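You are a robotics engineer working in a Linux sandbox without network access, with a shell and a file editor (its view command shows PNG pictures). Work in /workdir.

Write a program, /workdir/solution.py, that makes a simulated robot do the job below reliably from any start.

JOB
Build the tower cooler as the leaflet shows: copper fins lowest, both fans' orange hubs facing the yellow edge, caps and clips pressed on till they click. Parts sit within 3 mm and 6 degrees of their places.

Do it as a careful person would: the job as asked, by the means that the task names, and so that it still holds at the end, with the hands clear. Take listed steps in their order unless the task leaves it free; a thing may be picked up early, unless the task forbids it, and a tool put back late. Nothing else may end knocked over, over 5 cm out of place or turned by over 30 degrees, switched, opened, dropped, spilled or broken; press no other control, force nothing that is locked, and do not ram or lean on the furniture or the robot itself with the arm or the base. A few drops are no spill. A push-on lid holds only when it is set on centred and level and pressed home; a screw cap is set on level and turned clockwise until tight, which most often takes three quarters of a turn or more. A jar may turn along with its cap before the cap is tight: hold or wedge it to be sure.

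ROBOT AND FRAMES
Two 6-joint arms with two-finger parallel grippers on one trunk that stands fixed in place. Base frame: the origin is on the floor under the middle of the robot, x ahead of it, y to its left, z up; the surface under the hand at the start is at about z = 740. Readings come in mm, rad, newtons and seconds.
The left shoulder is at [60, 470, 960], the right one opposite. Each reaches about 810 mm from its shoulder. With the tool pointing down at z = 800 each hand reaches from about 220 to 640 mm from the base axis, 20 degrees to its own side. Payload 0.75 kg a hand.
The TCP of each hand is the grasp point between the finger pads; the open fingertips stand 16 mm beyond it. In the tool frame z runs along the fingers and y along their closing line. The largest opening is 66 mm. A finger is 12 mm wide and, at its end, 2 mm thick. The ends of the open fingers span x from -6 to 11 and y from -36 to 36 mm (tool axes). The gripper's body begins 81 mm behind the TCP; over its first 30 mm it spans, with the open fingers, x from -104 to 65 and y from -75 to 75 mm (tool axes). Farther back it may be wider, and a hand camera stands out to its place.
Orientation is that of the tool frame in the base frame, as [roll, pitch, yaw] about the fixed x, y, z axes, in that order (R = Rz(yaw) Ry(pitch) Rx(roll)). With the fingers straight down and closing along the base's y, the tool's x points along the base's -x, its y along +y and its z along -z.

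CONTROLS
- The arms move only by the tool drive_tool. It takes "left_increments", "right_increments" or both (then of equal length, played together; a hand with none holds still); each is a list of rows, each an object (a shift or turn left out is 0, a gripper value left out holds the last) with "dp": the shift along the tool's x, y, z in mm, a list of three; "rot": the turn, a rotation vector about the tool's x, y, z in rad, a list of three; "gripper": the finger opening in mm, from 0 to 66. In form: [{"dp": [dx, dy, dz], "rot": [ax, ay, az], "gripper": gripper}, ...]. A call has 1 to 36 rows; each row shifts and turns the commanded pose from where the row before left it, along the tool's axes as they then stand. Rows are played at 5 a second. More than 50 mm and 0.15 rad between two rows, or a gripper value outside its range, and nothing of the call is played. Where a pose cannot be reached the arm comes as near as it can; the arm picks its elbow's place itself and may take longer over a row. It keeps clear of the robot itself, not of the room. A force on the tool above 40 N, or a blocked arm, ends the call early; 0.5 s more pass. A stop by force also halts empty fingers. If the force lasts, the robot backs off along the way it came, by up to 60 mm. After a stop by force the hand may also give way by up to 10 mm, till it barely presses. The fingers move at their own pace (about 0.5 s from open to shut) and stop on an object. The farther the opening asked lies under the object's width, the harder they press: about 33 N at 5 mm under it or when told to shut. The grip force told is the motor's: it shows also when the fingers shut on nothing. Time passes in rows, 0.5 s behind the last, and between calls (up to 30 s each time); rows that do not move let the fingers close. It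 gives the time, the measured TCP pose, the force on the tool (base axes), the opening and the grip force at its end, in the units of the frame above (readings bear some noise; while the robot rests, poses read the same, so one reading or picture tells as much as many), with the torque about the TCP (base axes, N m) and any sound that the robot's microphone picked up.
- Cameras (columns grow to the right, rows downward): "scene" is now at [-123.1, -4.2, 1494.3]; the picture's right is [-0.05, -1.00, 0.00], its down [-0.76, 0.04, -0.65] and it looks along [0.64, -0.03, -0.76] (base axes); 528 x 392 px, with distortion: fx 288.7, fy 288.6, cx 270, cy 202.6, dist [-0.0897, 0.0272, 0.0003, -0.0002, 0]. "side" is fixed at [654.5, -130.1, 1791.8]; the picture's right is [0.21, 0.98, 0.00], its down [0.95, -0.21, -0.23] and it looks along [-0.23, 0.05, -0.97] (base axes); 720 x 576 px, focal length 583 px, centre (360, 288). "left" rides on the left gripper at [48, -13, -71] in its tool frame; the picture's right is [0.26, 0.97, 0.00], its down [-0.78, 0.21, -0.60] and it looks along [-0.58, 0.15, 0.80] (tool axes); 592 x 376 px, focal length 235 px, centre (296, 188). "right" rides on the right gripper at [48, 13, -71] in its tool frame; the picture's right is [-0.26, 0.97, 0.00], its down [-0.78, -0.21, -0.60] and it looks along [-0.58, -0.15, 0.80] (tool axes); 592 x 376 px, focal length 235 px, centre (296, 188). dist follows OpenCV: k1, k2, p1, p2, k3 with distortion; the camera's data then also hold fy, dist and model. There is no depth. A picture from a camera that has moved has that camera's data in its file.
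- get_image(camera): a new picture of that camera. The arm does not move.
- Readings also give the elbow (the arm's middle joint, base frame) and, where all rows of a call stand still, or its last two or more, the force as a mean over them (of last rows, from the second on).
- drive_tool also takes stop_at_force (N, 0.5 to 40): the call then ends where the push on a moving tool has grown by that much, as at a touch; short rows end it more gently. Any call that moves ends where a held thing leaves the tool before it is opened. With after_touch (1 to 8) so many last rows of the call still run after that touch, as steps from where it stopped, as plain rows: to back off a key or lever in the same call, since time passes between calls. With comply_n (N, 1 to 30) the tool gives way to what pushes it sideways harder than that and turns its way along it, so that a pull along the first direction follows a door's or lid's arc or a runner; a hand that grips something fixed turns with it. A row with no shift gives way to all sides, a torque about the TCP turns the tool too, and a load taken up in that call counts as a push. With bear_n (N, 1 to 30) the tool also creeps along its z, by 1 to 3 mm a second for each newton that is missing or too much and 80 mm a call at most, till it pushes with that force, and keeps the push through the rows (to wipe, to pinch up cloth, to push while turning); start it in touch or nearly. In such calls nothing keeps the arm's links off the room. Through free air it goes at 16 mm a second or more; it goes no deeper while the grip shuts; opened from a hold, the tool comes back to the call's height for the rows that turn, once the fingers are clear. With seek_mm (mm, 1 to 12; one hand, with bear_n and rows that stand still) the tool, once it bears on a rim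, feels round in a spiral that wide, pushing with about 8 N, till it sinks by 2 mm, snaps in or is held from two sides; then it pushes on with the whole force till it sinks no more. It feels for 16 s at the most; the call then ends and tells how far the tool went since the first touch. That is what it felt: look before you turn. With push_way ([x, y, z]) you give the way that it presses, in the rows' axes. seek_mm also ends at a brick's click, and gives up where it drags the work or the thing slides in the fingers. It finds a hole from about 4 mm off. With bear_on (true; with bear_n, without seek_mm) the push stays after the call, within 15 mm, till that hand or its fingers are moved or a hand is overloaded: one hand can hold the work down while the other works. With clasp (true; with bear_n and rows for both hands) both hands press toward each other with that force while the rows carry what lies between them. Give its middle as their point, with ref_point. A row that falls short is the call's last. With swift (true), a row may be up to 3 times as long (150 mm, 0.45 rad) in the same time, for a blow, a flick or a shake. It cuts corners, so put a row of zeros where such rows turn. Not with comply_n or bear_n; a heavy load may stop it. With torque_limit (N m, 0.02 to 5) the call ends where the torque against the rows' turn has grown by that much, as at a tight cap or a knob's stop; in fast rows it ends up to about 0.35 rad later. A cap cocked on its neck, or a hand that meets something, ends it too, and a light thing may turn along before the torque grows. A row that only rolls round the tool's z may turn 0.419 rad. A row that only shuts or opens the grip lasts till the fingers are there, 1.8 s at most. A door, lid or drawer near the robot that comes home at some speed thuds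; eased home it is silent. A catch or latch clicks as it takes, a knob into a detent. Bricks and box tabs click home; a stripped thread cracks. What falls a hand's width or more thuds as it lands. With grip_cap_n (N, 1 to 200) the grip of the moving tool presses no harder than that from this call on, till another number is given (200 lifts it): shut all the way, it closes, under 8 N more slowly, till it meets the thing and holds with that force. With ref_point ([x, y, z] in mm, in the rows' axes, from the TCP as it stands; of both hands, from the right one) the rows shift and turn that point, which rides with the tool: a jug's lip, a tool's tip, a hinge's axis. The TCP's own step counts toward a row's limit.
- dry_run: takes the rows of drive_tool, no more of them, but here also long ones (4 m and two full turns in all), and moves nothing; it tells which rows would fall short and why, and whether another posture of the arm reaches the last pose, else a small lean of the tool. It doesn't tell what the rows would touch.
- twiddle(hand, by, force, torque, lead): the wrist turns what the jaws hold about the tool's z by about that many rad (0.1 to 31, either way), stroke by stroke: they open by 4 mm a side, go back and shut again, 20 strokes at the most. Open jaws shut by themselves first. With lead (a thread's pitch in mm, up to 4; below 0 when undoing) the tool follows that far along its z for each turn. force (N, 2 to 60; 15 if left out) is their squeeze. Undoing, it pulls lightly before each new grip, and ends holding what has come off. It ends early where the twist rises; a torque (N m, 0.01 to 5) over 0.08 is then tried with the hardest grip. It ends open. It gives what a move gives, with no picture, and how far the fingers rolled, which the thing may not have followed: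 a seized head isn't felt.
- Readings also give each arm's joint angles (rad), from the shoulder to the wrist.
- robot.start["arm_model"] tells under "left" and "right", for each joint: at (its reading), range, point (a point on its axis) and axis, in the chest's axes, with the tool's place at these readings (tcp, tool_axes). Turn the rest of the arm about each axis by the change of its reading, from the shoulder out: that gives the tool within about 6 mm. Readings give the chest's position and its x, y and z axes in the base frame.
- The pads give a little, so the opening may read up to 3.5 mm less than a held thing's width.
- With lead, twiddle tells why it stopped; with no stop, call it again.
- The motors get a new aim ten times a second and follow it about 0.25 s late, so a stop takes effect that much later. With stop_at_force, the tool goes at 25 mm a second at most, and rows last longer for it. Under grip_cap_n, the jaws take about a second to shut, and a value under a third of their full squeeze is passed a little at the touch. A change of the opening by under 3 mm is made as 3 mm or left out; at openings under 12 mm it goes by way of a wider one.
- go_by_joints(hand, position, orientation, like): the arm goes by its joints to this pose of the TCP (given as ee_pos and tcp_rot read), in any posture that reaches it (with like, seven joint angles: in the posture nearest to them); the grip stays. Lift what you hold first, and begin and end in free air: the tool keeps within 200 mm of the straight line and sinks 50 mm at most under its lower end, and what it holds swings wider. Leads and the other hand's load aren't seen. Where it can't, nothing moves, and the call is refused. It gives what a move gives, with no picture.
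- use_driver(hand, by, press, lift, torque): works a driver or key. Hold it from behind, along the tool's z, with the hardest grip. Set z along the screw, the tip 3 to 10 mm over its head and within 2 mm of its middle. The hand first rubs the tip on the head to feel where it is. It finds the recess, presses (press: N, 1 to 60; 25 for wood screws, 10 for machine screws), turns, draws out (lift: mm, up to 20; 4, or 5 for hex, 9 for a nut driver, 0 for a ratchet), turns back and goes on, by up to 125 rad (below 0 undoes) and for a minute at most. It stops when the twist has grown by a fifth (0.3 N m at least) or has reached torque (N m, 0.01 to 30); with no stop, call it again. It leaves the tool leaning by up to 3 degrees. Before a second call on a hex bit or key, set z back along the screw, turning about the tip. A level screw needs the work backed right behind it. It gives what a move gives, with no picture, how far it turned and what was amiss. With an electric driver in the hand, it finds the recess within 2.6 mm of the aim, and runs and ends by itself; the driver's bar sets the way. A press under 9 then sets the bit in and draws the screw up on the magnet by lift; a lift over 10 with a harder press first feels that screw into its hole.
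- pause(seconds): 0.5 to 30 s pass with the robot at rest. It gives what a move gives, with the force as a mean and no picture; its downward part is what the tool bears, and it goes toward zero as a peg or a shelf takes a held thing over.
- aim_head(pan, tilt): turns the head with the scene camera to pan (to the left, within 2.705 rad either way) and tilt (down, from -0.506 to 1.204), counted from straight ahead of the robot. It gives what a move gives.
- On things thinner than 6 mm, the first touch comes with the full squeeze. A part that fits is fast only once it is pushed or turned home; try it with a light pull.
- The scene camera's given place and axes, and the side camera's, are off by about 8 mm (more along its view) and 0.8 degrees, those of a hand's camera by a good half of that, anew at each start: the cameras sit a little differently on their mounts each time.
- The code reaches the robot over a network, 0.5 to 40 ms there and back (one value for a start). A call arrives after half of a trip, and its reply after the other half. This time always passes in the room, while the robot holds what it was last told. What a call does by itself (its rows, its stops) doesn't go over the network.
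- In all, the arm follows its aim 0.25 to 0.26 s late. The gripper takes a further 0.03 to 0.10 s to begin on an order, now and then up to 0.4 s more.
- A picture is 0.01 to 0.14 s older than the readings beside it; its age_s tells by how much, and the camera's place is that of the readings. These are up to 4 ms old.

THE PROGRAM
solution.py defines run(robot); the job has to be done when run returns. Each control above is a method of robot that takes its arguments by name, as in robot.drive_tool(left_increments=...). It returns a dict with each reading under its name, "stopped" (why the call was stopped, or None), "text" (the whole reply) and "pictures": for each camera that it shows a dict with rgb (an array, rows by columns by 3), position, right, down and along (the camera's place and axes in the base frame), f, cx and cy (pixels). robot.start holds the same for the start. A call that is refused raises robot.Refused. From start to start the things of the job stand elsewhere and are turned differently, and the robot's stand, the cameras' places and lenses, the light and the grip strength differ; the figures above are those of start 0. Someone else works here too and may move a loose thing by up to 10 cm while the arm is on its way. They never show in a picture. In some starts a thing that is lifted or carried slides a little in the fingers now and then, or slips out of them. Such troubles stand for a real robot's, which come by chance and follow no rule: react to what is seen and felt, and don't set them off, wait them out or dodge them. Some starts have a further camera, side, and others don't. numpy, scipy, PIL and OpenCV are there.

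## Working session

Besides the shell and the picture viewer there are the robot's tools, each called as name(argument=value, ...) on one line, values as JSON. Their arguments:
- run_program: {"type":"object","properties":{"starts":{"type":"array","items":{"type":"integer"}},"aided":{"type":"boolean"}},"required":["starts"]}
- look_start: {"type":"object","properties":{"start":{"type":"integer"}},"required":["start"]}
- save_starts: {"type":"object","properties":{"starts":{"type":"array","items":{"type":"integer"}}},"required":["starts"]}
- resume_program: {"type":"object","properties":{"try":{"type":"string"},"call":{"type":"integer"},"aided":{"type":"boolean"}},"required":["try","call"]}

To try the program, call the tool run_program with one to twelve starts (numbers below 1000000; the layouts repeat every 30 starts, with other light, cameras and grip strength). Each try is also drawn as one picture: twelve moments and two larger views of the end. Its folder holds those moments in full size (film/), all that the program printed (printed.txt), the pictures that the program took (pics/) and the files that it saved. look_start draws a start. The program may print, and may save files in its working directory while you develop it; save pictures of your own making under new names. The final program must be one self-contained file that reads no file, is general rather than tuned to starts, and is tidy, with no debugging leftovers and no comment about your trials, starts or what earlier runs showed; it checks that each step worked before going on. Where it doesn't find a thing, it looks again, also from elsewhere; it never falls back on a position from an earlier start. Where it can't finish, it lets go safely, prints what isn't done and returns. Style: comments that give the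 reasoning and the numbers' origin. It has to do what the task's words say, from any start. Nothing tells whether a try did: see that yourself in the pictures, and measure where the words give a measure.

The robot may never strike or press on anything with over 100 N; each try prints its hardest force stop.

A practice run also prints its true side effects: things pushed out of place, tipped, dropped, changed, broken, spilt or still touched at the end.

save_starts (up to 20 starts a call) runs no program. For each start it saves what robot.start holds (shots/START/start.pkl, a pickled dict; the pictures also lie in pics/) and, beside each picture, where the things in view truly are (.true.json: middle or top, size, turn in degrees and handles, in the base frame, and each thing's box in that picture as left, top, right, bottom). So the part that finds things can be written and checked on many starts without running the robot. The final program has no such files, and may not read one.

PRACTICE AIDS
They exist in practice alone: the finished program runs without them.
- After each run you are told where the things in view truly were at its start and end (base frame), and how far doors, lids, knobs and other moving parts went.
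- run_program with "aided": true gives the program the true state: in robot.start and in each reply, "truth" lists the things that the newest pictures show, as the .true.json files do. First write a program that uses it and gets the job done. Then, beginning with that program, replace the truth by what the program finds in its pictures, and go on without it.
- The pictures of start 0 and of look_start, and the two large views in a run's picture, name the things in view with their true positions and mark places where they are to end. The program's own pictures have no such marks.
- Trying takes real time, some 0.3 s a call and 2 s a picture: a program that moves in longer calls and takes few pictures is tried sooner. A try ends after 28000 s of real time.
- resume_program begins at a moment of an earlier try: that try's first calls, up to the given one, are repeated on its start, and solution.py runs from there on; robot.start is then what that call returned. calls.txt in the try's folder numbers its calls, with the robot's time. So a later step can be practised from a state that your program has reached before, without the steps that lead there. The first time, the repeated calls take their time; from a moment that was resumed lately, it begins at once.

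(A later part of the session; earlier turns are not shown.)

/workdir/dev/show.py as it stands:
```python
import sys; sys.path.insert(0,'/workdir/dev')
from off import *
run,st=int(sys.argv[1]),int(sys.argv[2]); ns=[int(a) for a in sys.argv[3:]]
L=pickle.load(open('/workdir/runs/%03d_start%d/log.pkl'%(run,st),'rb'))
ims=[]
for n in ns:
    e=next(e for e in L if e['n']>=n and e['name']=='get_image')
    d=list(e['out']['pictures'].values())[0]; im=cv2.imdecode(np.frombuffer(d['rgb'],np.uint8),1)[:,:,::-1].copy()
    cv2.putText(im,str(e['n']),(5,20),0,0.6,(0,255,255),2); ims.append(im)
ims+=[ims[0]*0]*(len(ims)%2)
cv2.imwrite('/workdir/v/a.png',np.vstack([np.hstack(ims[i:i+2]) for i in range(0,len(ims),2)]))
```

```bash
cd /workdir && cat src/g_world.py; cat exp/stress.py; cat exp/logger.py | head -120
```

```text
# ======================================================================================
# The bench: where the parts lie.  The same sightings teach the arms' errors, because a part
# that lies still has to appear in one place, level, from every posture of both arms.
# ======================================================================================
COUNTS = {"core": 1, "cradle": 1, "cover": 1, "copper": 2, "aluminium": 4, "fan": 2, "clip": 2, "cap": 4}
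ERROR_SPREAD = np.array([0.012, 0.012, 0.012, 0.035, 0.03, 0.07, 6, 3, 4, 1, 1, 1, 0.005, 0.005, 0.005])
READING_SPREAD = np.array([0.4, 0.4, 0.4, 0.004, 0.004, 0.004])     # what these errors leave unexplained
HALF_TURN = turn(z=np.pi)


class Sighting:
    def __init__(self, picture, kind, fit, screens=()):
        self.arm, self.q, self.kind, self.share = picture.arm, picture.q, kind, fit.share
        self.seen = inv(picture.camera) @ fit.pose
        self.hub = hub_vote(picture, fit.pose, screens) if kind == "fan" else 0.0
        self.misfit = 0.0       # against the other sightings of the part: the sum of six squared deviations
        # Blur makes a part look a little larger or smaller, so its distance is less sure than the fit says.
        along = np.r_[carry(inv(fit.pose), picture.eye), 0, 0, 0] * 0.012
        self.variance = inv(fit.info + np.diag([1e-4] * 3 + [1.0] * 3)) + np.outer(along, along)

    @property
    def pose(self):
        return self.arm.pose_at(self.q) @ self.arm.mount @ self.seen

    def turn_like(self, pose):
        """All but the core look the same after half a turn, and a cap after any."""
        if self.kind == "cap":
            self.seen = self.seen @ turn(z=heading(pose) - heading(self.pose))
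        elif self.kind != "core" and self.pose[:3, 0] @ pose[:3, 0] < 0:
            flip = np.array([-1, -1, 1, -1, -1, 1])
            self.seen, self.hub, self.variance = self.seen @ HALF_TURN, -self.hub, self.variance * np.outer(flip, flip)

    def linearise(self, pose):
        """The miss against this pose, and its change with each of the arm's errors."""
        frames = [shift(*self.arm.errors[6:9]) @ T for T in self.arm.chain(self.q + self.arm.errors[:6])]
        here = frames[-1] @ step(self.arm.errors[9:]) @ self.arm.mount @ self.seen
        axes = np.array([T[:3, k] for T, k in zip(frames, JOINT_AXES)] + list(frames[-1][:3, :3].T))
        pivots = np.array([T[:3, 3] for T in frames[:6] + frames[-1:] * 3])
        turns = np.c_[np.cross(axes, here[:3, 3] - pivots), axes]
        shifts = np.c_[np.vstack([np.eye(3), axes[6:]]), np.zeros((6, 3))]
        twists = np.vstack([turns[:6], shifts, turns[6:]])
        return offset(pose, here), (twists.reshape(-1, 3) @ pose[:3, :3]).reshape(-1, 6).T


class Stay:
    """A part's time in one place, with the sightings of it there."""

    def __init__(self, kind, pose, sightings=()):
        self.kind, self.pose, self.sightings = kind, pose, list(sightings)
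        self.rest = shift(z=TABLE + 3) if kind == "cap" else RESTS[kind][0]     # a pose with its height and tilt
        self.flat = kind not in ("cap", "clip")     # whether those are sure, as it lies on the mat or on its pegs
        self.failed = []                            # the hand's poses, in its frame, that did not take it

    def lay(self, pose, flat, rest=None):
        self.pose, self.rest, self.flat, self.failed = pose, pose if rest is None else rest, flat, []

    def resting(self):
        """The pose, put back to the known height and tilt; one picture tells those too poorly."""
        pose = self.pose @ turn(*np.cross(self.rest[2, :3], self.pose[2, :3]))
        return shift(z=self.rest[2, 3] - pose[2, 3]) @ pose

    @property
    def evidence(self):
        return sum(s.share - 0.55 for s in self.sightings)

    @property
    def hub(self):
        return sum(s.hub for s in self.sightings)

    @property
    def doubtful(self):
        """It takes two or three sightings to be sure of a part, and a sight of a fan's face."""
        return self.evidence < 0.6 or (self.kind == "fan" and abs(self.hub) < 0.3 and not self.awkward)

    @property
    def awkward(self):
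        """Whether it lies so that no grip suits it."""
        return self.kind != "cap" and (lean(self.pose) > 120 * DEG if self.kind == "clip" else lean(self.pose) > 40 * DEG)

    def settle(self):
        """Round the pose off to the way that the part must be lying."""
        if self.hub < 0:
            self.pose = self.pose @ HALF_TURN
        above = self.pose[2, 3] - TABLE
        if self.kind == "cap" and above < 12.5:       # on the mat, or on something 8 mm thick
            self.pose = level(self.pose, TABLE + 8 * (above > 3.8))
        elif self.kind != "cap" and not self.flat:
            if self.kind == "fan":      # it is the same on each of its edges
                self.pose = max((self.pose @ FAN_FACE @ turn(z=k * np.pi / 2) @ inv(FAN_FACE) for k in range(4)), key=lambda pose: pose[2, 2])
            rests = [on_mat(self.kind, tilt_of(self.pose))] + [lie.rest for lie in lies_of(self.kind) if self.kind != "clip"]
            rests = [rest for rest in rests if (np.abs(self.pose[2] - rest[2]) < (0.05, 0.04, 0.12, 3.5)).all()]
            self.lay(self.pose, bool(rests), *rests[:1])
            self.pose = self.resting()

    def rest_error(self):
        """How far the pose is from lying as expected, in deviations, and the derivative."""
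        up = self.pose[2, :3]
        tilt = 0.003 if self.flat or self.kind == "cap" else 0.07 if self.kind == "clip" else 0.3
        spread = np.array([tilt, tilt, tilt, 1.0 if self.flat else 10.0])
        J = np.zeros((4, 6))
        J[:3, 3:], J[3, :3] = np.cross(np.eye(3), up), up
        return (self.pose[2] - self.rest[2]) / spread, J / spread[:, None]


def adjust(arms, stays, rounds=4):
    """Least squares over the stays' poses and the errors of both arms or none; outliers fade out."""
    size = 15 * len(arms) + 6 * len(stays)
    for _ in range(rounds):
        H, g = np.zeros((size, size)), np.zeros(size)
        for k, arm in enumerate(arms):
            own = np.arange(15 * k, 15 * k + 15)
            H[own, own] += ERROR_SPREAD ** -2
            g[own] += arm.errors / ERROR_SPREAD ** 2
        for k, stay in enumerate(stays):
            own = 15 * len(arms) + np.arange(6 * k, 6 * k + 6)
            miss, J = stay.rest_error()
            H[np.ix_(own, own)] += J.T @ J + 1e-6 * np.eye(6)
            g[own] += J.T @ miss
            for s in stay.sightings:
                s.turn_like(stay.pose)
                miss, J = s.linearise(stay.pose)
                W = inv(s.variance + J[:, 9:] * READING_SPREAD ** 2 @ J[:, 9:].T)
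                s.misfit = miss @ W @ miss
                W /= 1 + s.misfit / 10
                J, both = (np.c_[J, -np.eye(6)], np.r_[15 * arms.index(s.arm) + np.arange(15), own]) if arms else (-np.eye(6), own)
                H[np.ix_(both, both)] += J.T @ W @ J
                g[both] += J.T @ W @ miss
        change = -np.linalg.solve(H, g)
        for k, arm in enumerate(arms):
            arm.errors = arm.errors + change[15 * k:15 * k + 15]
        for stay, d in zip(stays, change[15 * len(arms):].reshape(-1, 6)):
            stay.pose = stay.pose @ step(d)


def consensus(sightings):
    """The stay on which most of these sightings of one part agree, however it may lie."""
    stays = [Stay(s.kind, s.pose, sightings) for s in sightings[::-1]]
    for stay in stays:
        stay.lay(stay.pose, False)
        adjust([], [stay])
        stay.sightings = [s for s in sightings if s.misfit < 50]
    best = max(stays, key=lambda stay: stay.evidence)
    adjust([], [best])
    return best


def grouped(sightings, gate):
    """Sightings of one kind that agree within gate(kind) become one stay."""
    stays = []
    for s in sorted(sightings, key=lambda s: -s.share):
        pose = s.pose
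        if s.kind != "clip":        # along the line of sight to the height at which it should be
            eye, height = (s.arm.pose_at(s.q) @ s.arm.mount)[:3, 3], Stay(s.kind, pose).rest[2, 3]
            pose = shift(*eye + (pose[:3, 3] - eye) * (height - eye[2]) / (pose[2, 3] - eye[2])) @ turn(z=heading(pose))
        period = 2 * np.pi if s.kind in ("core", "clip") else np.pi
        near = [(norm(stay.pose[:2, 3] - pose[:2, 3]), k) for k, stay in enumerate(stays) if stay.kind == s.kind
                and (s.kind == "cap" or abs(wrap(heading(stay.pose, 1) - heading(pose, 1), period)) < 0.35)]
        if near and min(near)[0] < gate(s.kind):
            stays[min(near)[1]].sightings.append(s)
        else:
            stays.append(Stay(s.kind, pose, [s]))
    return stays


def reconciled(arms, sightings):
    """Before the arms are known, only the parts that exist once can be matched between pictures."""
    sure = [s for s in sightings if s.kind not in ("fan", "cap", "clip")]
    adjust(arms, grouped(sure, lambda kind: 90 if COUNTS[kind] == 1 else 0), 6)
    adjust(arms, grouped(sure, lambda kind: 25))
    stays = grouped(sightings, lambda kind: 11 if kind == "cap" else 15)
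    adjust(arms, stays)
    return stays
def run(robot):
    r = Logged(robot); b = Builder(r)
    rng = np.random.default_rng(int(abs(robot.start['left_ee_pos'][0]) * 1000) + SEED)
    steps = {12 + int(rng.integers(2)), 14 + int(rng.integers(2)), 8 + int(rng.integers(4)), 1 + int(rng.integers(7))}
    if rng.random() < 0.6: steps.add(0)
    real = Arm.drive
    def drive(s, aims, grip=None, delay=0, **o):
        if s.load is not None and len(b.built) in steps and len(aims) > 9 and s.load.kind == STEPS[len(b.built)][0] and grip is None:
            steps.discard(len(b.built)); k = max(1, int(len(aims) * rng.uniform(0.1, 0.65)))
            real(s, aims[:k]); load = s.load; s.load = None
            print('DROP', load.kind, (s.pose @ s.grasp)[:3, 3].round())
            real(s, [s.aim] * 4, min(66, s.opening + 14)); s.load = load
            raise Trouble('the %s was let fall' % load.kind)
        return real(s, aims, grip, delay, **o)
    Arm.drive = drive
    job(r, b)
SEED = 0

# ---------------- dev logger
import pickle, time, traceback
np.set_printoptions(precision=2, suppress=True, linewidth=200)
import builtins
_dbg = open('debug.txt', 'w'); _R = []
def print(*a):
    builtins.print('%4d' % (_R[0].n if _R else 0), *a, file=_dbg, flush=True)
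    if not str(a[0]).startswith(('  ', 'route')): builtins.print(_R[0].n if _R else 0, str(' '.join(map(str, a)))[-400:] if 'Traceback' in str(a[0]) else ' '.join(map(str, a))[:90])
class Logged:
    def __init__(s, r): s.r = r; s.start = r.start; s.Refused = r.Refused; s.log = []; s.truth = r.start.get('truth'); s.n = 0; _R.append(s)
    def __getattr__(s, name):
        f = getattr(s.r, name)
        def call(**kw):
            out = f(**kw); s.n += 1
            e = dict(name=name, kw=kw, out={k: v for k, v in out.items() if k != 'pictures'}, n=s.n)
            if out.get('truth'): s.truth = out['truth']
            for l in out['text'].split('\n'):
                if l.startswith('heard'): print('   ' + l)
            e['out']['pictures'] = {c: {**p, 'rgb': cv2.imencode('.png', np.asarray(p['rgb']))[1].tobytes()} for c, p in (out.get('pictures') or {}).items() if name == 'get_image'}
            s.log.append(e); return out
        return call
    def save(s): pickle.dump(s.log, open('log.pkl', 'wb'))
NAME={'cooler core':'core','fan cradle':'cradle','copper fin pack':'copper','aluminium fin pack':'aluminium','top cover':'cover','cooler fan':'fan','pipe cap':'cap','fan clip':'clip'}
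def save_state(b, n):
    pickle.dump(dict(arms=[{k: getattr(a, k) for k in ('side','shoulder','errors','q','aim','grip','opening','told_mount','mount')} for a in b.arms], sited=b.sited,
                     parts=[(p.kind, p.pose) for p in b.standing()], extra=[(p.rest, p.flat) for p in b.standing()], lost=[(p.kind, p.pose) for p in b.lost], mat=b.mat, built=b.built), open('state_%d.pkl' % n, 'wb'))
def load_state(r, run, start, n):
    import glob
    d = pickle.load(open(glob.glob('/workdir/runs/%03d_start%d/state_%d.pkl' % (run, start, n))[0], 'rb'))
    real = Arm.__init__
    def fake(s, robot, side):
        s.grip = 0; s.__dict__.update(next(a for a in d['arms'] if a['side'] == side)); s.robot = robot; s.load = s.taken = s.grasp = s.held = s.hold = s.picture = None; s.clicked = False
    Arm.__init__ = fake; b = Builder(r); Arm.__init__ = real
    parts = [Stay(k, T) for k, T in d['parts']]; b.core = next(p for p in parts if p.kind == 'core'); b.loose = [p for p in parts if p.kind != 'core']; b.mat = d['mat']
    for p, (h, f) in zip(parts, d.get('extra', ())): p.rest, p.flat = (h if np.ndim(h) else level(p.pose, h) if f else p.pose), f
    b.sited = d.get('sited', True); b.lost = [Stay(k, T) for k, T in d.get('lost', ())]
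    for k, T in d['built']: b.add_to_tower(k, T)
    if r is not None: r.n = n
    return b
def tru(r, kind): return [(t['centre'], t['yaw'], t['tilt'], t['foot_top_z']) for t in r.truth if NAME.get(t['name']) == kind]
def job(r, b, upto=16, survey=True):
    t = time.process_time()
    try:
        if survey: b.survey(); print('  survey', len(b.loose), [p.kind for p in b.lost])
        for k, (kind, seat) in list(enumerate(STEPS))[len(b.built):upto]:
            print('  STEP', k, kind); save_state(b, r.n); b.do_step(k, kind, seat)
    except Failure as e: print('FAIL', e)
    except Exception: print(traceback.format_exc())
    save_state(b, r.n)
    try:
        b.withdraw(); b.unload(); a = b.nearest_arm(b.core.pose[:3, 3])
        for yaw in (0.9, -0.9): b.view(a, b.core.pose[:3, 3] + 70 * UP, 230, yaw)
        b.stand_back(); r.get_image(camera='scene')
    except Exception: print(traceback.format_exc())
    print('built %d cpu %.0f' % (len(b.built), time.process_time() - t)); r.save()
```

```bash
cd /workdir && grep -n "" runs/041_start3/debug.txt | tail -75 | cut -c1-200; python dev/show.py 41 3 847 851 855 859 863 867 871 877 2>&1 | tail -3
```

```text
415: 836    measure clip 0.85 208 [ 1.42 -0.37 -0.25 -0.13  0.29 -0.14] [0.95 0.89]
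416: 838    measure clip 0.73 178 [-0.92  0.56  0.46 -0.31 -0.56 -0.03] [0.9  0.78]
417: 842    pick clip right pitch 0 skew 0 miss [-0.81 -0.09  0.88] width 8.8 9.3 33.1
418: 844    load clip 0.83 99 [ 1.37  0.02 -0.32  0.07 -0.6   0.04]
419: 844    meeting right [380. -80. 950.] 119.99999999999999 45.0
420: 845 DROP clip [ 462. -169.  917.]
421: 846    heard: thud
422: 846 Once more, as the clip was let fall.
423: 853    examine clip [ 466.02 -180.31  746.43] 7 [(0.95, True), (0.81, False), (0.93, True)] 0.0
424: 858    examine clip [329.58  51.86 765.23] 177 [(0.72, True)] 0.0
425: 865    examine clip [ 461.97 -180.63  748.84] 8 [(0.92, True), (0.82, False), (0.93, True)] 0.0
426: 867    measure clip 0.78 265 [-0.95 -4.34 -3.26 -1.43  3.24  0.09] [1.   0.11]
427: 869    measure clip 0.74 237 [-1.4  -3.81 -3.28 -1.09  3.63  0.04] [1.   0.11]
428: 873    pick clip right pitch 8 skew 0 miss [ 1.67 -1.69  1.2 ] width 10.9 10 33.1
429: 875    load clip 0.34 162 [ 0.34 -0.19  1.27 -0.51  1.09  1.05]
430: 875    LOAD clip 0.5 165 [ 0.07 -0.8  -1.17 -4.07  1.2   1.42]
431: 875    LOAD clip 0.58 169 [ 0.02 -1.12 -2.2  -5.64  0.74  1.68]
432: 875    LOAD clip 0.62 134 [-0.03  2.6  -3.39 -1.87  0.78  1.36]
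433: 875    vantage 0.77 [-0.  0.  0.]
434: 877    load clip 0.69 136 [-0.27 -0.07 -0.07 -0.02  0.6  -0.14]
435: 877    measure core 0.79 421 [ 0.91  0.22 -0.17 -0.31  0.15 -0.  ] [0.   0.14 0.67]
436: 881    hover h 6 miss [0.16 0.4  7.95]
437: 882    sinks to 5.0: 3.5 [-0.7  -0.34  0.18 -0.17  0.13] False
438: 883    stir 3.5 -> -0.7 [-0.47 -0.41] [1.9, 4.5, 4.1] False
439: 884    push 6 [-0.26 -0.12 -0.78] [1.0, 1.2, 13.1] 10.9 False
440: 885    push 9 [-0.26 -0.12 -0.68] [-1.6, -3.0, 12.6] 10.9 False
441: 886    push 12 [-0.25  0.09 -0.77] [0.2, -0.9, 17.0] 10.9 False
442: 887    push 14 [-0.25 -0.01 -0.77] [0.8, 2.3, 18.9] 10.9 False
443: 891    measure core 0.8 502 [ 0.21  0.01  0.26  0.02 -0.01  0.01] [0.   0.14 0.67]
444: 891    over_seat clip 0.81 194 0 [-1.04 -0.35  2.09  0.86  2.35 -1.43]
445: 891    near [-1.04 -0.35  2.09  0.86  2.35 -1.43]
446: 899    hover h 2 miss [0.9  2.37 9.41]
447: 901    push 6 [ 0.91  1.09 12.44] [-2.5, -1.7, 15.8] 0.0 False
448: 902    push 10 [ 0.92  1.1  12.37] [1.4, 3.2, 20.9] 0.0 False
449: 903    push 14 [ 0.91  1.09 12.26] [1.8, 4.1, 25.8] 0.0 False
450: 904    push 18 [ 0.62  0.31 12.37] [-2.0, -2.3, 24.4] 0.0 False
451: 905    push 22 [ 0.72  0.41 12.27] [0.5, 2.5, 30.6] 0.0 False
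452: 906    push 26 [ 0.62  0.21 12.17] [0.3, 0.8, 34.5] 0.0 False
453: 916    hover h 2 miss [-0.11  0.33  3.3 ]
454: 919    tug 5.134002161931335 10.9 [0.0, 0.9, -1.9]
455: 920    stir 5.1 -> 0.1 [-0.81 -1.48] [2.9, 5.9, 0.6] False
456: 921    push 6 [-0.7  -1.18 -0.1 ] [0.4, 1.8, 11.0] 10.9 False
457: 922    push 9 [-0.7  -1.18  0.  ] [-2.1, -3.0, 9.9] 10.9 False
458: 923    push 12 [-0.7  -1.18  0.01] [1.1, 0.6, 13.6] 10.9 False
459: 924    push 14 [-0.7  -1.18  0.01] [-1.2, -2.2, 14.4] 10.9 False
460: 935    hover h 2 miss [1.46 2.57 9.5 ]
461: 937    push 6 [ 0.4   0.3  12.54] [-0.2, -0.2, 16.9] 0.0 False
462: 938    push 10 [ 0.31  0.3  12.46] [2.6, 3.1, 21.1] 0.0 False
463: 939    push 14 [-0.09 -0.09 12.46] [0.5, -2.4, 21.6] 0.0 False
464: 940    push 18 [ 0.01  0.11 12.27] [2.5, 5.4, 30.3] 0.0 False
465: 941    push 22 [-0.2  -0.19 12.35] [1.7, 1.8, 31.7] 0.0 False
466: 942    push 26 [-0.19 -0.09 12.16] [3.8, 5.6, 38.4] 0.0 False
467: 952    hover h 2 miss [-0.41  0.04  3.43]
468: 955    tug 5.061304117627401 10.9 [-1.2, -0.6, -1.1]
469: 956    stir 5.1 -> -0.0 [-2.04 -0.6 ] [-0.3, 1.5, 1.1] False
470: 957    push 6 [-1.93 -0.1  -0.12] [-1.5, -4.0, 8.8] 10.9 False
471: 958    push 9 [-2.13  0.1  -0.11] [-1.3, -2.9, 10.7] 10.9 False
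472: 959    push 12 [-2.03  0.4  -0.21] [0.3, 1.6, 17.0] 10.9 False
473: 960    push 14 [-2.02 -0.1  -0.3 ] [-0.5, -2.1, 16.8] 10.9 False
474: 971    hover h 2 miss [0.53 2.16 9.37]
475: 973    push 6 [ 0.52  0.9  12.58] [-0.9, -1.2, 17.5] 0.0 False
476: 974    push 10 [ 0.62  0.7  12.47] [0.4, 2.8, 21.1] 0.0 False
477: 975    push 14 [ 0.71  0.9  12.35] [1.7, 5.5, 28.4] 0.0 False
478: 976    push 18 [ 0.51  0.4  12.36] [-0.9, -0.4, 29.1] 0.0 False
479: 977    push 22 [ 0.12  0.32 12.29] [-0.2, 1.6, 33.2] 0.0 False
480: 986    hover h 3 miss [0.19 0.25 4.83]
481: 989    tug 6.010347251816597 10.9 [0.6, 0.9, -2.1]
482: 990    stir 6.0 -> 4.2 [-1.93 -1.77] [0.6, 0.7, -0.2] False
483: 991    stir 4.2 -> -0.3 [-0.81 -1.29] [3.3, 8.1, 0.3] False
484: 992    push 6 [-0.91 -1.38 -0.21] [-1.4, -3.4, 4.4] 10.9 False
485: 993    push 9 [-1.11 -1.38 -0.4 ] [-0.3, -0.1, 7.2] 10.9 False
486: 994    push 12 [-1.   -1.18 -0.58] [0.8, 3.2, 14.3] 10.9 False
487: 995    push 14 [-1.09 -1.27 -0.56] [2.1, 4.0, 14.8] 10.9 False
488: 998 A clip is on its rod but does not click.
489:1005 built 16 cpu 94
```

```bash
cd /workdir && grep get_image runs/041_start3/calls.txt | awk '{print $1}' | tr '\n' ' ' | rev | cut -c1-140 | rev; cat dev/show.py | head -30; python dev/show.py 41 3 849 851 853 867 869 875 877 891
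```

```text
import sys; sys.path.insert(0,'/workdir/dev')
from off import *
run,st=int(sys.argv[1]),int(sys.argv[2]); ns=[int(a) for a in sys.argv[3:]]
L=pickle.load(open('/workdir/runs/%03d_start%d/log.pkl'%(run,st),'rb'))
ims=[]
for n in ns:
    e=next(e for e in L if e['n']>=n and e['name']=='get_image')
    d=list(e['out']['pictures'].values())[0]; im=cv2.imdecode(np.frombuffer(d['rgb'],np.uint8),1)[:,:,::-1].copy()
    cv2.putText(im,str(e['n']),(5,20),0,0.6,(0,255,255),2); ims.append(im)
ims+=[ims[0]*0]*(len(ims)%2)
cv2.imwrite('/workdir/v/a.png',np.vstack([np.hstack(ims[i:i+2]) for i in range(0,len(ims),2)]))bash: rev: command not found
bash: rev: command not found
```

View /workdir/v/a.png

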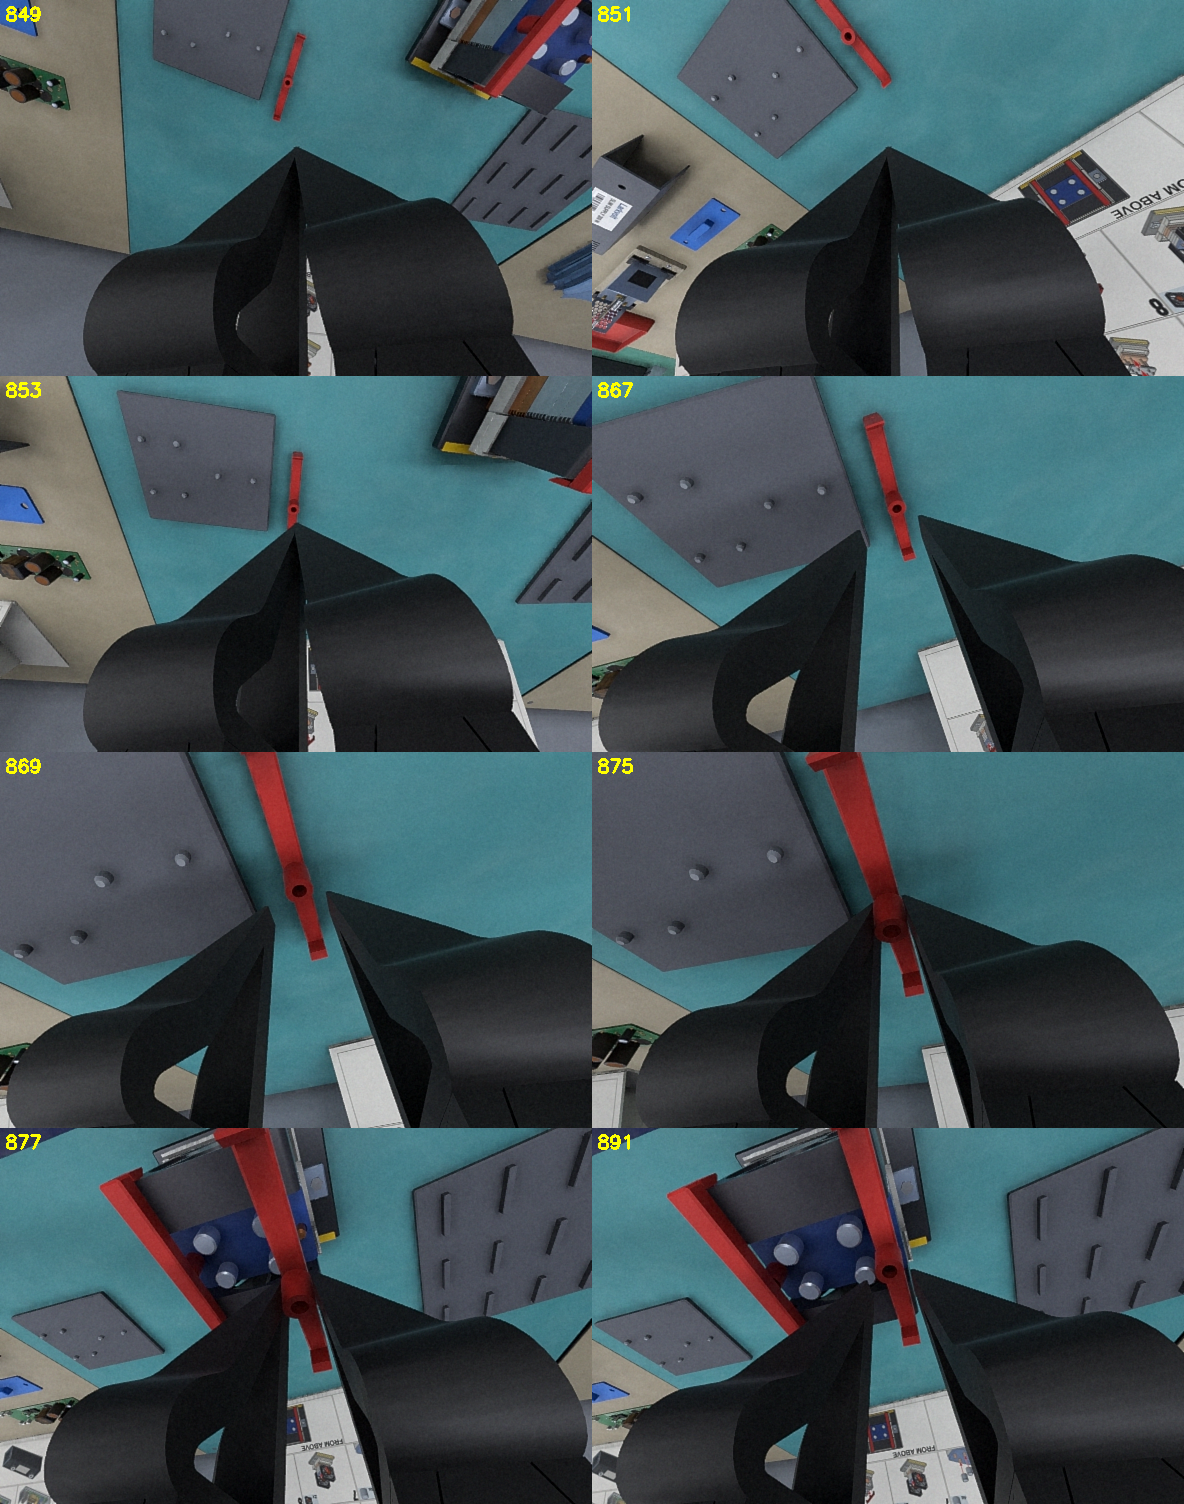

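```bash
cd /workdir && sed -n 1,146p src/c_parts.py | cut -c1-220; cat dev/off.py | cut -c1-220
```

```text
# ======================================================================================
# The parts.  Sizes were measured with the hand cameras.  Each origin is the middle of the
# underside; x is the plates' long way, and the yellow edge and the hubs face -y.
# ======================================================================================
PIPES = [(-17.0, -12.0), (17.0, -12.0), (-17.0, 12.0), (17.0, 12.0)]   # these take the caps
POSTS = [(-34.0, 0.0), (34.0, 0.0)]                                    # these take the clips
ROD_TOP = 112.0
BLOCK_TOP = 28.0        # the cradle sits on the core's copper block
CRADLE_DECK = 16.0      # the fin packs sit on the cradle's deck
POCKET_FLOOR = 9.0
POCKET_DEPTH = 13.0
POCKET_Y = 35.0
PLATE = 8.0             # thickness of a fin pack and of the cover
LAYER = 8.45            # and their distance in the stack
STACK_TOP = BLOCK_TOP + CRADLE_DECK + 6 * LAYER + PLATE
SOCKET_SEAT = ROD_TOP - 8       # a rod goes 8 mm deep into a cap or a clip
FAN_FACE = shift(z=40) @ turn(x=90 * DEG)


def drilled(shape, z):
    for x, y in PIPES + POSTS:
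        shape.mark(circle(x, y, 3.25, 12), z, weight=1.3)
    return shape


def core_shape():
    s = Shape(3.0).prism(rectangle(-64.8, 64.8, -55.1, 55.1), 0, 15.6, weights=(0.4, 0.4, 1))
    s.mark(rectangle(-60.4, 60.4, -55.3, -47.7), 16.1)
    s.prism(rectangle(-39.6, 39.6, -19.3, 19.3), 15.6, 28.3, weights=(0.3, 0.3, 1))
    for x0, x1 in ((-59.8, -41), (41, 59.8)):
        s.prism(rectangle(x0, x1, -11.8, 11.8), 15.6, 23.3, weights=(0, 0, 0.6))
    for x, y in PIPES + POSTS:
        s.prism(circle(x, y, 2.95, 12), 28.3, ROD_TOP - 2.2, weights=(0.5, 1, 0))
        s.prism(circle(x, y, 2.95, 12), ROD_TOP - 2.2, ROD_TOP, circle(x, y, 1.7, 12))
    return s


def cradle_shape():
    s = Shape(3.0).prism(rectangle(-44.1, 44.1, -51, 51), 0, POCKET_FLOOR, weights=(0.6, 0.6, 0))
    s.prism(rectangle(-44.1, 44.1, -22.1, 22.1, 2.2), POCKET_FLOOR, CRADLE_DECK, weights=(0.3, 0, 1))
    for flip in (np.eye(4), turn(z=np.pi)):
        for wall, rim in (((-44.1, 44.1, 48.1, 51), (-44.1, 44.1, 49.6, 51)),
                          ((40.5, 44.1, 24.8, 48.1), (42.5, 44.1, 24.8, 48.1)),
                          ((-44.1, -40.5, 24.8, 48.1), (-44.1, -42.5, 24.8, 48.1))):
            s.prism(rectangle(*wall), POCKET_FLOOR, 17.5, frame=flip, weights=(0, 0, 0))
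            s.prism(rectangle(*wall), 17.5, 22, rectangle(*rim), flip, weights=(0.3, 0, 0.3))
    return drilled(s, CRADLE_DECK)


def plate_shape(corner):
    return drilled(Shape().prism(rectangle(-40.05, 40.05, -22.05, 22.05, corner), 0, PLATE, weights=(0.5, 0.3, 1)), PLATE)


def fan_shape():
    """From above only the short edges tell where a fan is along its length, so they count more."""
    s = Shape().prism(rectangle(-40, 40, -40, 40, 4), -12.5, 12.5, frame=FAN_FACE, weights=(1, 3, 1))
    for face in (FAN_FACE, FAN_FACE @ turn(y=np.pi)):
        s.mark(circle(0, 0, 38, 40), 12.5, face, 0.5)
    return s.mark(circle(0, 0, 13, 24), 12.5, FAN_FACE)


def clip_shape():
    s = Shape(2.0).prism(rectangle(-5, 5, -51.5, 51.5), 14.7, 24)
    s.prism(circle(0, 0, 5.9), 0, 14.7, weights=(1, 1, 0))
    for flip in (np.eye(4), turn(z=np.pi)):
        s.line(*carry(flip, [(-5, 51.5, 24), (5, 51.5, 24)]), flip[:3, 1], UP, weight=3)     # as with a fan
        s.prism(rectangle(-5, 5, 48.2, 51.5), 5.2, 14.7, frame=flip, weights=(0, 1, 0))
        s.prism(rectangle(-5, 5, 50.8, 51.5), 1.4, 5.2, rectangle(-5, 5, 48.2, 51.5), flip, (0.6, 0.6, 0))
    return s


def cap_shape():
    """The sides mirror whatever is around, so the flat top counts most."""
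    s = Shape(1.2).prism(circle(0, 0, 6, 24), 0, 11, weights=(0.6, 0.6, 0))
    s.mark(circle(0, 0, 3.2, 12), 0, turn(x=np.pi))
    return s.prism(circle(0, 0, 6, 24), 11, 12.3, circle(0, 0, 5.05, 24), weights=(0.6, 0, 1))


SHAPES = {"core": core_shape(), "cradle": cradle_shape(), "copper": plate_shape(2.3), "aluminium": plate_shape(2.3),
          "cover": plate_shape(4.0), "fan": fan_shape(), "clip": clip_shape(), "cap": cap_shape()}


def corners_of(kind, pose):
    return carry(pose, np.vstack([corners for _, _, corners in SHAPES[kind].solids]))


def centre_of(kind, pose):
    corners = corners_of(kind, pose)
    return (corners.min(0) + corners.max(0)) / 2


# The fingers are wedges that toe in by 6 degrees, so they hold with their tips.  The middle
# of the tips' edge lies beside the TCP.
TIP = np.array([3.6, 0.0, 15.4])
PALM = -73.5        # along the tool's z: where the rods' tops were felt to touch between the fingers


def finger_shape(opening):
    return fingers_at(round(2 * opening) / 2)


@functools.lru_cache(None)
def fingers_at(opening):
    s = Shape(3.0)
    for side in (-1, 1):
        def section(x0, x1, y0, y1):
            return rectangle(x0, x1, *sorted([side * (opening / 2 + y0), side * (opening / 2 + y1)]))
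        s.prism(section(-28.4, 12.9, 5.7, 25.8), -55, 0, section(-4.95, 4.95, -0.07, 1.8),
                shift(*TIP) @ turn(y=-0.057), (0, 1, 1))
        s.prism(section(-16, 29.2, 5.7, 36), -48.6, -37.6, section(-14, 21.2, 5.7, 25), weights=(0, 0, 0))
        s.prism(section(-18, 29.2, 5.7, 36), -64.6, -48.6, weights=(0, 0, 0))
    return s


def box_points(x0, x1, y0, y1, z0, z1):
    """Points about 10 mm apart on a box's faces."""
    ticks = [np.linspace(a, b, int((b - a) / 10) + 2) for a, b in ((x0, x1), (y0, y1), (z0, z1))]
    grid = np.stack(np.meshgrid(*ticks), -1).reshape(-1, 3)
    return grid[((grid == (x0, y0, z0)) | (grid == (x1, y1, z1))).any(1)]


# Behind the fingers: the rail, a pad on one side, the camera on the other, and the wrist.
HAND_BODY = np.vstack([box_points(-30, 28, -75, 75, -102, -78), box_points(-104, -40, -26, 26, -130, -86),
                       box_points(30, 68, -26, 26, -92, -64), box_points(-32, 32, -32, 32, -230, -110)])


def finger_points(opening):
    """Points on the fingers, closest together near the tips."""
    up = np.array([0, 2, 4, 7, 10, 14, 19, 25, 33, 44, 55, 66, 80, 93])[:, None, None]
    x = np.interp(up, (0, 55, 64, 80, 93), (-1.4, -22, -22, -22, -22)), np.interp(up, (0, 50, 64, 80), (8.6, 19, 29, 29))
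    y = np.interp(up, (0, 55), (0, 5.7)), np.interp(up, (0, 55, 64), (1.9, 25.8, 30))
    grid = np.broadcast_arrays(x[0] + (x[1] - x[0]) * np.linspace(0, 1, 4)[:, None],
                               opening / 2 + y[0] + (y[1] - y[0]) * np.array([0, 1]), TIP[2] - up)
    points = np.stack(grid, -1).reshape(-1, 3)
    return np.vstack([points, points * (1, -1, 1)])


def hand_points(opening):
    return np.vstack([finger_points(opening), HAND_BODY])


def clears_rods(tool, opening):
    """Whether a hand with this pose on the core misses the rods, which could pass between its points."""
    axes = carry(inv(tool), [(x, y, z) for x, y in PIPES + POSTS for z in np.linspace(BLOCK_TOP, ROD_TOP, 22)])
    return finger_shape(opening).depth(axes).max() < -5.5 and (axes[np.abs(axes[:, 0]) < 72, 2] > PALM - 0.5).all()

"""offline helpers: from off import *"""
import sys,os,glob,time,pickle,traceback,builtins
os.chdir('/tmp')
for f in sorted(glob.glob('/workdir/src/[a-y]_*.py'))+['/workdir/exp/logger.py']: exec(compile(open(f).read(),f,'exec'))
print=builtins.print
def states(run,st): return sorted(int(f.split('_')[-1][:-4]) for f in glob.glob('/workdir/runs/%03d_start%d/state_*.pkl'%(run,st)))
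def matpic(b,name='/workdir/v/mat.png',extra=()):
    im=np.dstack([b.mat*90,b.mat*130,b.mat*60]).astype(np.uint8)
    for p in b.standing(): im[footprint(p.kind,p.pose)]=(255,255,255) if p.kind!='core' else (0,140,255)
    for pts in extra: im[cells(pts)]=(0,0,255)
    im=im.transpose(1,0,2)[::-1,::-1]
    cv2.imwrite(name,cv2.resize(im,None,fx=CELL*0.9,fy=CELL*0.9,interpolation=cv2.INTER_NEAREST))
def getpic(run,st,n,b):
    """the Picture of call n, with the arm's state set"""
    L=pickle.load(open('/workdir/runs/%03d_start%d/log.pkl'%(run,st),'rb')); e=L[n-1]; side=e['kw']['camera']; arm=b.arms[side=='right']
    d=dict(e['out']['pictures'][side]); d['rgb']=cv2.imdecode(np.frombuffer(d['rgb'],np.uint8),1)
    arm.opening=next(f['out'][side+'_gripper_width'] for f in L[n-1::-1] if side+'_gripper_width' in f['out'])
    class R:
        def get_image(s,camera): return {'pictures':{side:d}}
    arm.robot=R(); return arm,arm.look(),e['out'].get('truth')
def overlay(pic,items,k=2):
    im=cv2.resize(np.ascontiguousarray(pic.rgb[:,:,::-1]),None,fx=k,fy=k,interpolation=cv2.INTER_CUBIC)
    for (shape,pose),col in zip(items,[(0,255,255),(0,255,0),(255,0,255),(255,255,0)]*3):
        e=pic.edges_of(shape,pose,whole=True)
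        for p in (pic.project(carry(pose,e[:,:3]))+0.5)*k: cv2.circle(im,(int(p[0]),int(p[1])),1,col,-1)
    return im
```

```bash
cd /workdir && cat src/d_picture.py | cut -c1-220; cat src/b_shape.py | cut -c1-200
```

```text
# ======================================================================================
# Pictures: a shape's pose is found by laying its edges on the picture's edges.
# ======================================================================================
class Fit:
    """A pose, how well the picture pins it down (information matrix, in its own axes), the
    share of its visible edges that were found, and how much edge was visible."""

    def __init__(self, pose, info, share, seen):
        self.pose, self.info, self.share, self.seen = pose, info, share, seen


class Picture:
    """A hand camera's picture.  Poses go in and out in the frame in which `camera` is given."""

    def __init__(self, data, camera):
        self.rgb = np.asarray(data["rgb"])
        self.focal = float(data["f"])
        self.centre = np.array([data["cx"], data["cy"]], float) - 0.5
        self.size = np.array(self.rgb.shape[1::-1])
        self.camera = camera
        self.blind = np.zeros(self.rgb.shape[:2], np.uint8)
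        self.arm = self.q = None    # who took it, and at which joint readings

    def image(self):
        return cv2.GaussianBlur(self.rgb.astype(np.float32), (0, 0), 0.6)

    def slopes(self):
        return [cv2.Sobel(self.image, -1, *d) / 8 for d in ((1, 0), (0, 1))]

    def faint(self):
        """The least slope that counts as an edge.  Most of a picture is plain, so the median measures the grain."""
        return max(4.0, 3.5 * float(np.median(norm(self.slopes[0][::3, ::3], axis=2))))

    @property
    def eye(self):
        return self.camera[:3, 3]

    def project(self, points):
        X = (np.asarray(points, float) - self.eye) @ self.camera[:3, :3]
        return X[..., :2] / np.maximum(X[..., 2:], 1.0) * self.focal + self.centre

    def on_plane(self, pixels, z):
        """Where the rays through these pixels meet the level z."""
        p = (np.asarray(pixels, float) - self.centre) / self.focal
        rays = np.concatenate([p, np.ones_like(p[..., :1])], -1) @ self.camera[:3, :3].T
        return self.eye + rays * (z - self.eye[2]) / np.minimum(rays[..., 2:], -1e-3)

    def at(self, layer, pixels):
        p = np.clip(np.rint(pixels), 0, self.size - 1).astype(int)
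        return layer[p[..., 1], p[..., 0]]

    def shows(self, pixels):
        return ((pixels > 2) & (pixels < self.size - 3)).all(-1) & (self.at(self.blind, pixels) == 0)

    def outline(self, shape, pose, grow=0):
        """A mask of where a shape appears."""
        mask = np.zeros_like(self.blind)
        for _, _, corners in shape.solids:
            X = carry(pose, corners)
            X = X[(X - self.eye) @ self.camera[:3, 2] > 2]
            if len(X) > 2:
                hull = cv2.convexHull(np.rint(np.clip(self.project(X), -2e4, 2e4)).astype(np.int32))
                cv2.fillConvexPoly(mask, hull, 1)
        return cv2.dilate(mask, np.ones((2 * grow + 1,) * 2, np.uint8))

    def edges_of(self, shape, pose, screens=(), whole=False):
        """The shape's edge points that face the camera and aren't behind a screen (shape, pose);
        unless whole, only those in the clear part of the picture."""
        e = shape.seen_from(carry(inv(pose), self.eye))
        if not whole:
            e = e[self.shows(self.project(carry(pose, e[:, :3])))]
        for other, other_pose in screens:
            back = inv(other_pose)
            e = e[~other.hides(carry(back, self.eye), carry(back @ pose, e[:, :3]), 0.6)]
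        return e

    def linearise(self, e, pose):
        """Pixels, normals, and the pixels' motion along the normals per motion of the pose."""
        T = inv(self.camera) @ pose
        X = carry(T, e[:, :3])
        X[:, 2] = np.maximum(X[:, 2], 1.0)
        pixels = self.project(carry(pose, e[:, :3]))
        along = unit(self.project(carry(pose, e[:, :3] + 0.1 * e[:, 3:6])) - pixels)
        normals = np.c_[along[:, 1], -along[:, 0]]
        g = self.focal / X[:, 2:] * np.c_[normals, -(normals * X[:, :2]).sum(1) / X[:, 2]] @ T[:3, :3]
        return pixels, normals, np.c_[g, np.cross(e[:, :3], g)]

    def edges_near(self, pixels, normals, reach):
        """Offsets and merits of the three strongest colour steps along each normal."""
        s = np.arange(-reach - 1, reach + 1.01, 0.5)
        line = pixels[:, None] + normals[:, None] * s[:, None]
        beside = np.c_[-normals[:, 1], normals[:, 0]][:, None]
        profile = sum(cv2.remap(self.image, (line + a * beside).astype(np.float32), None, cv2.INTER_LINEAR,
                                borderMode=cv2.BORDER_REPLICATE) for a in (-1.2, 0, 1.2)) / 3
        slope = norm(profile[:, 2:] - profile[:, :-2], axis=2)
        a, b, c = slope[:, :-2], slope[:, 1:-1], slope[:, 2:]
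        peaks = np.where((b > a) & (b >= c), b, 0)
        places = s[2:-2] + np.clip(0.25 * (a - c) / np.minimum(a - 2 * b + c, -1e-6), -0.25, 0.25)
        best = np.argsort(-peaks, 1)[:, :3]
        peaks = np.take_along_axis(peaks, best, 1)
        merit = peaks ** 3 / (peaks ** 3 + self.faint ** 3) * np.sqrt(peaks / (peaks[:, :1] + 1e-6))
        return np.take_along_axis(places, best, 1), merit

    def fit(self, shape, pose, spread, reaches=(4, 2.5, 1.5), screens=(), expected=None):
        """Refine a pose.  `spread` is how far it may lie from `expected` (six deviations or an
        information matrix).  Each edge point is drawn to the steps near it, ever more choosily."""
        prior = np.diag(np.asarray(spread, float) ** -2) if np.ndim(spread) == 1 else spread
        expected = pose if expected is None else expected
        for reach in reaches:
            e = self.edges_of(shape, pose, screens)
            if len(e) < 8:
                return Fit(pose, np.zeros((6, 6)), 0.0, 0.0)
            pixels, normals, J = self.linearise(e, pose)
            places, merit = self.edges_near(pixels, normals, reach)
            x, x0 = np.zeros(6), offset(expected, pose)
            for width in np.geomspace(0.6 * reach, 0.3 * reach, 6):
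                pull = merit * np.exp(-0.5 * ((places - (J @ x)[:, None]) / width) ** 2)
                total = pull.sum(1)
                # Neighbouring points err alike, so each counts as if it were off by twice the width.
                weight = e[:, 13] * total / (total + 0.2) / (2 * width) ** 2
                info = J.T @ (J * weight[:, None])
                x = np.linalg.solve(info + prior, J.T @ (weight * (pull * places).sum(1) / (total + 1e-9)) - prior @ x0)
            pose = pose @ step(x)
        found = (merit * np.exp(-0.5 * ((places - (J @ x)[:, None]) / 0.8) ** 2)).max(1)
        return Fit(pose, info, float(found @ e[:, 13] / e[:, 13].sum()), float(e[:, 13].sum()))

    def maps(self):
        """For eight directions: how clearly an edge with that normal passes near each pixel."""
        (gx, gy), maps = self.slopes, []
        xx, xy, yy = (gx * gx).sum(2), (gx * gy).sum(2), (gy * gy).sum(2)
        for a in np.arange(8) * np.pi / 8:
            energy = np.cos(a) ** 2 * xx + np.sin(2 * a) * xy + np.sin(a) ** 2 * yy
            clear = energy / (energy + (1.3 * self.faint) ** 2) * (energy / (xx + yy + 1e-3)) ** 3
            clear = cv2.dilate(clear.astype(np.float32), np.ones((2, 2), np.uint8), anchor=(0, 0))
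            maps.append(cv2.GaussianBlur(clear, (0, 0), 0.9))
        return np.array(maps)

    def search(self, shape, poses, reach, screens=(), keep=3):
        """Slide each of the poses level, up to `reach` either way; the best few, best first."""
        found = []
        for pose in poses:
            e = self.edges_of(shape, pose, screens, whole=True)
            if len(e) < 8:
                continue
            e = e[::len(e) // 140 + 1]
            _, normals, _ = self.linearise(e, pose)
            way = np.rint(np.arctan2(normals[:, 1], normals[:, 0]) * 8 / np.pi).astype(int) % 8
            pitch = 1.6 * norm(pose[:3, 3] - self.eye) / self.focal
            ticks = np.arange(-int(reach / pitch), int(reach / pitch) + 1) * pitch
            slides = np.stack(np.meshgrid(ticks, ticks, [0.0]), -1).reshape(-1, 3)
            pixels = self.project(carry(pose, e[:, :3]) + slides[:, None])
            p = np.clip(np.rint(pixels - 0.5), 0, self.size - 1).astype(int)
            # A point out of sight neither proves nor disproves the pose.
            scores = np.where(self.shows(pixels), self.maps[way, p[..., 1], p[..., 0]], 0.25) @ e[:, 13] / e[:, 13].sum()
            for _ in range(2):
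                i = scores.argmax()
                found.append((scores[i], shift(*slides[i]) @ pose))
                scores[norm(slides - slides[i], axis=1) < 2.5 * pitch] = -1
        found.sort(key=lambda item: -item[0])
        return [pose for _, pose in found[:keep]]

    def find(self, shape, poses, reach, spread, screens=(), keep=3):
        """Search, refine the best few, and take the one that shows most edge."""
        fits = [self.fit(shape, pose, spread, screens=screens) for pose in self.search(shape, poses, reach, screens, keep)]
        return max(fits, key=lambda f: f.share * f.seen ** 0.3, default=Fit(poses[0], np.zeros((6, 6)), 0.0, 0.0))


def camera_mount(shots, nominal):
    """The camera's true pose in the tool frame, from where the dark fingers appear in these (picture's
    data, opening).  The mount is off by about 4.5 mm and 0.45 degrees, which is much for a grasp."""
    views, pose = [(Picture(data, nominal), finger_shape(opening)) for data, opening in shots], np.eye(4)

    def outline(picture, fingers):
        eye, e, rim = carry(inv(pose), picture.eye), picture.edges_of(fingers, pose), Shape()
        sides = [((eye - e[:, :3]) * e[:, k:k + 3]).sum(1) > 0 for k in (6, 9)]
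        rim.edges = e[sides[0] != sides[1]]
        return rim

    for reach, pitch in ((16, 1.6), (3, 0.6)):
        ticks = np.arange(-reach, reach + 0.01, pitch)
        slides, contrast = lattice(ticks, ticks, ticks), 0
        for picture, fingers in views:
            e, bright = outline(picture, fingers).edges, cv2.GaussianBlur(np.log(picture.image.sum(2) + 30), (0, 0), 1.5)
            _, normals, J = picture.linearise(e, pose)
            outward = 2 * pitch * normals * np.sign((J[:, :3] * (e[:, 6:9] + e[:, 9:12])).sum(1))[:, None]
            pixels = picture.project(carry(pose, e[:, :3]) + slides[:, None])
            contrast += np.clip(picture.at(bright, pixels + outward) - picture.at(bright, pixels - outward), -0.5, 0.7).mean(1)
        pose = shift(*slides[contrast.argmax()]) @ pose
    known, expected = prior_in(np.eye(3), (5, 5, 5, 0.006, 0.006, 0.006)), np.eye(4)
    for picture, fingers in views:      # each picture adds to what the others have told
        fit = picture.fit(outline(picture, fingers), pose, known, expected=expected)
        known, expected, pose = known + fit.info, fit.pose, fit.pose
        print("   mount", round(fit.share, 2), offset(np.eye(4), pose) * (1, 1, 1, 57, 57, 57))
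    return inv(pose) @ nominal


# ======================================================================================
# Shapes: convex solids, and points on their edges to look for in pictures.
# ======================================================================================
def rectangle(x0, x1, y0, y1, radius=0.0):
    if not radius:
        return np.array([[x1, y0], [x1, y1], [x0, y1], [x0, y0]], float)
    a = np.linspace(-90, 0, 4) * DEG
    corners = rectangle(x0 + radius, x1 - radius, y0 + radius, y1 - radius)
    return np.vstack([c + radius * np.c_[np.cos(a + k * np.pi / 2), np.sin(a + k * np.pi / 2)]
                      for k, c in enumerate(corners)])


def circle(x, y, radius, sides=20):
    a = np.arange(sides) * 2 * np.pi / sides
    return np.c_[x + radius * np.cos(a), y + radius * np.sin(a)]


class Shape:
    """A union of convex solids.  Each edge point has a place, a tangent, the normals of its
    two faces, a flag for a crease (else it shows only as an outline) and a weight."""

    def __init__(self, spacing=2.5):
        self.spacing = spacing
        self.solids = []
        self.edges = np.zeros((0, 14))

    def line(self, a, b, n1, n2, crease=True, weight=1.0):
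        length = norm(b - a)
        n = int(length / self.spacing + 0.77) or 1
        at = a + np.outer((np.arange(n) + 0.5) / n, b - a)
        rest = np.r_[unit(b - a), n1, n2, crease, weight * min(1.0, 2 * length / n / self.spacing)]
        if weight:
            self.edges = np.vstack([self.edges, np.c_[at, np.tile(rest, (n, 1))]])

    def prism(self, outline, z0, z1, top=None, frame=np.eye(4), weights=(1.0, 1.0, 1.0)):
        """A solid between two anticlockwise outlines; weights: lower rim, sides, upper rim."""
        n = len(outline)
        low = carry(frame, np.c_[outline, np.full(n, z0)])
        high = carry(frame, np.c_[outline if top is None else top, np.full(n, z1)])
        up = frame[:3, 2]
        sides = unit(np.cross(np.roll(low, -1, 0) - low, high - low))
        for i in range(n):
            j = (i + 1) % n
            self.line(low[i], low[j], sides[i], -up, weight=weights[0])
            self.line(low[i], high[i], sides[i - 1], sides[i], sides[i - 1] @ sides[i] < 0.8, weights[1])
            self.line(high[i], high[j], sides[i], up, weight=weights[2])
        normals = np.vstack([sides, up, -up])
        self.solids.append((normals, (normals * np.vstack([low, high[0], low[0]])).sum(1), np.vstack([low, high])))
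        return self

    def mark(self, outline, z, frame=np.eye(4), weight=1.0):
        """The rim of a hole or of a painted patch on a flat face."""
        at = carry(frame, np.c_[outline, np.full(len(outline), z)])
        for a, b in zip(at, np.roll(at, -1, 0)):
            self.line(a, b, frame[:3, 2], frame[:3, 2], weight=weight)
        return self

    def add(self, other, T=np.eye(4), weight=1.0):
        R = T[:3, :3]
        if weight:
            e = other.edges.copy()
            e[:, :12] = (e[:, :12].reshape(-1, 4, 3) @ R.T).reshape(-1, 12)
            e[:, :3] += T[:3, 3]
            e[:, 13] *= weight
            self.edges = np.vstack([self.edges, e])
        for normals, levels, corners in other.solids:
            self.solids.append((normals @ R.T, levels + normals @ R.T @ T[:3, 3], carry(T, corners)))
        return self

    def hides(self, eye, points, margin=-0.15):
        """Which points have a solid between them and the eye (solids grown by margin)."""
        hidden = np.zeros(len(points), bool)
        rays = points - eye
        for normals, levels, _ in self.solids:
            rate = rays @ normals.T
            t = (levels + margin - normals @ eye) / np.where(np.abs(rate) < 1e-9, 1e-9, rate)
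            enter = np.where(rate < 0, t, 0).max(1)
            leave = np.where(rate >= 0, t, 1).min(1)
            hidden |= enter < leave
        return hidden

    def depth(self, points):
        """About how far each point lies inside the shape; negative outside."""
        return np.max([(levels - points @ normals.T).min(1) for normals, levels, _ in self.solids], axis=0)

    def seen_from(self, eye):
        e = self.edges
        front1 = ((eye - e[:, :3]) * e[:, 6:9]).sum(1) > 0
        front2 = ((eye - e[:, :3]) * e[:, 9:12]).sum(1) > 0
        e = e[(front1 != front2) | (front1 & (e[:, 12] > 0))]
        return e[~self.hides(eye, e[:, :3])]
```

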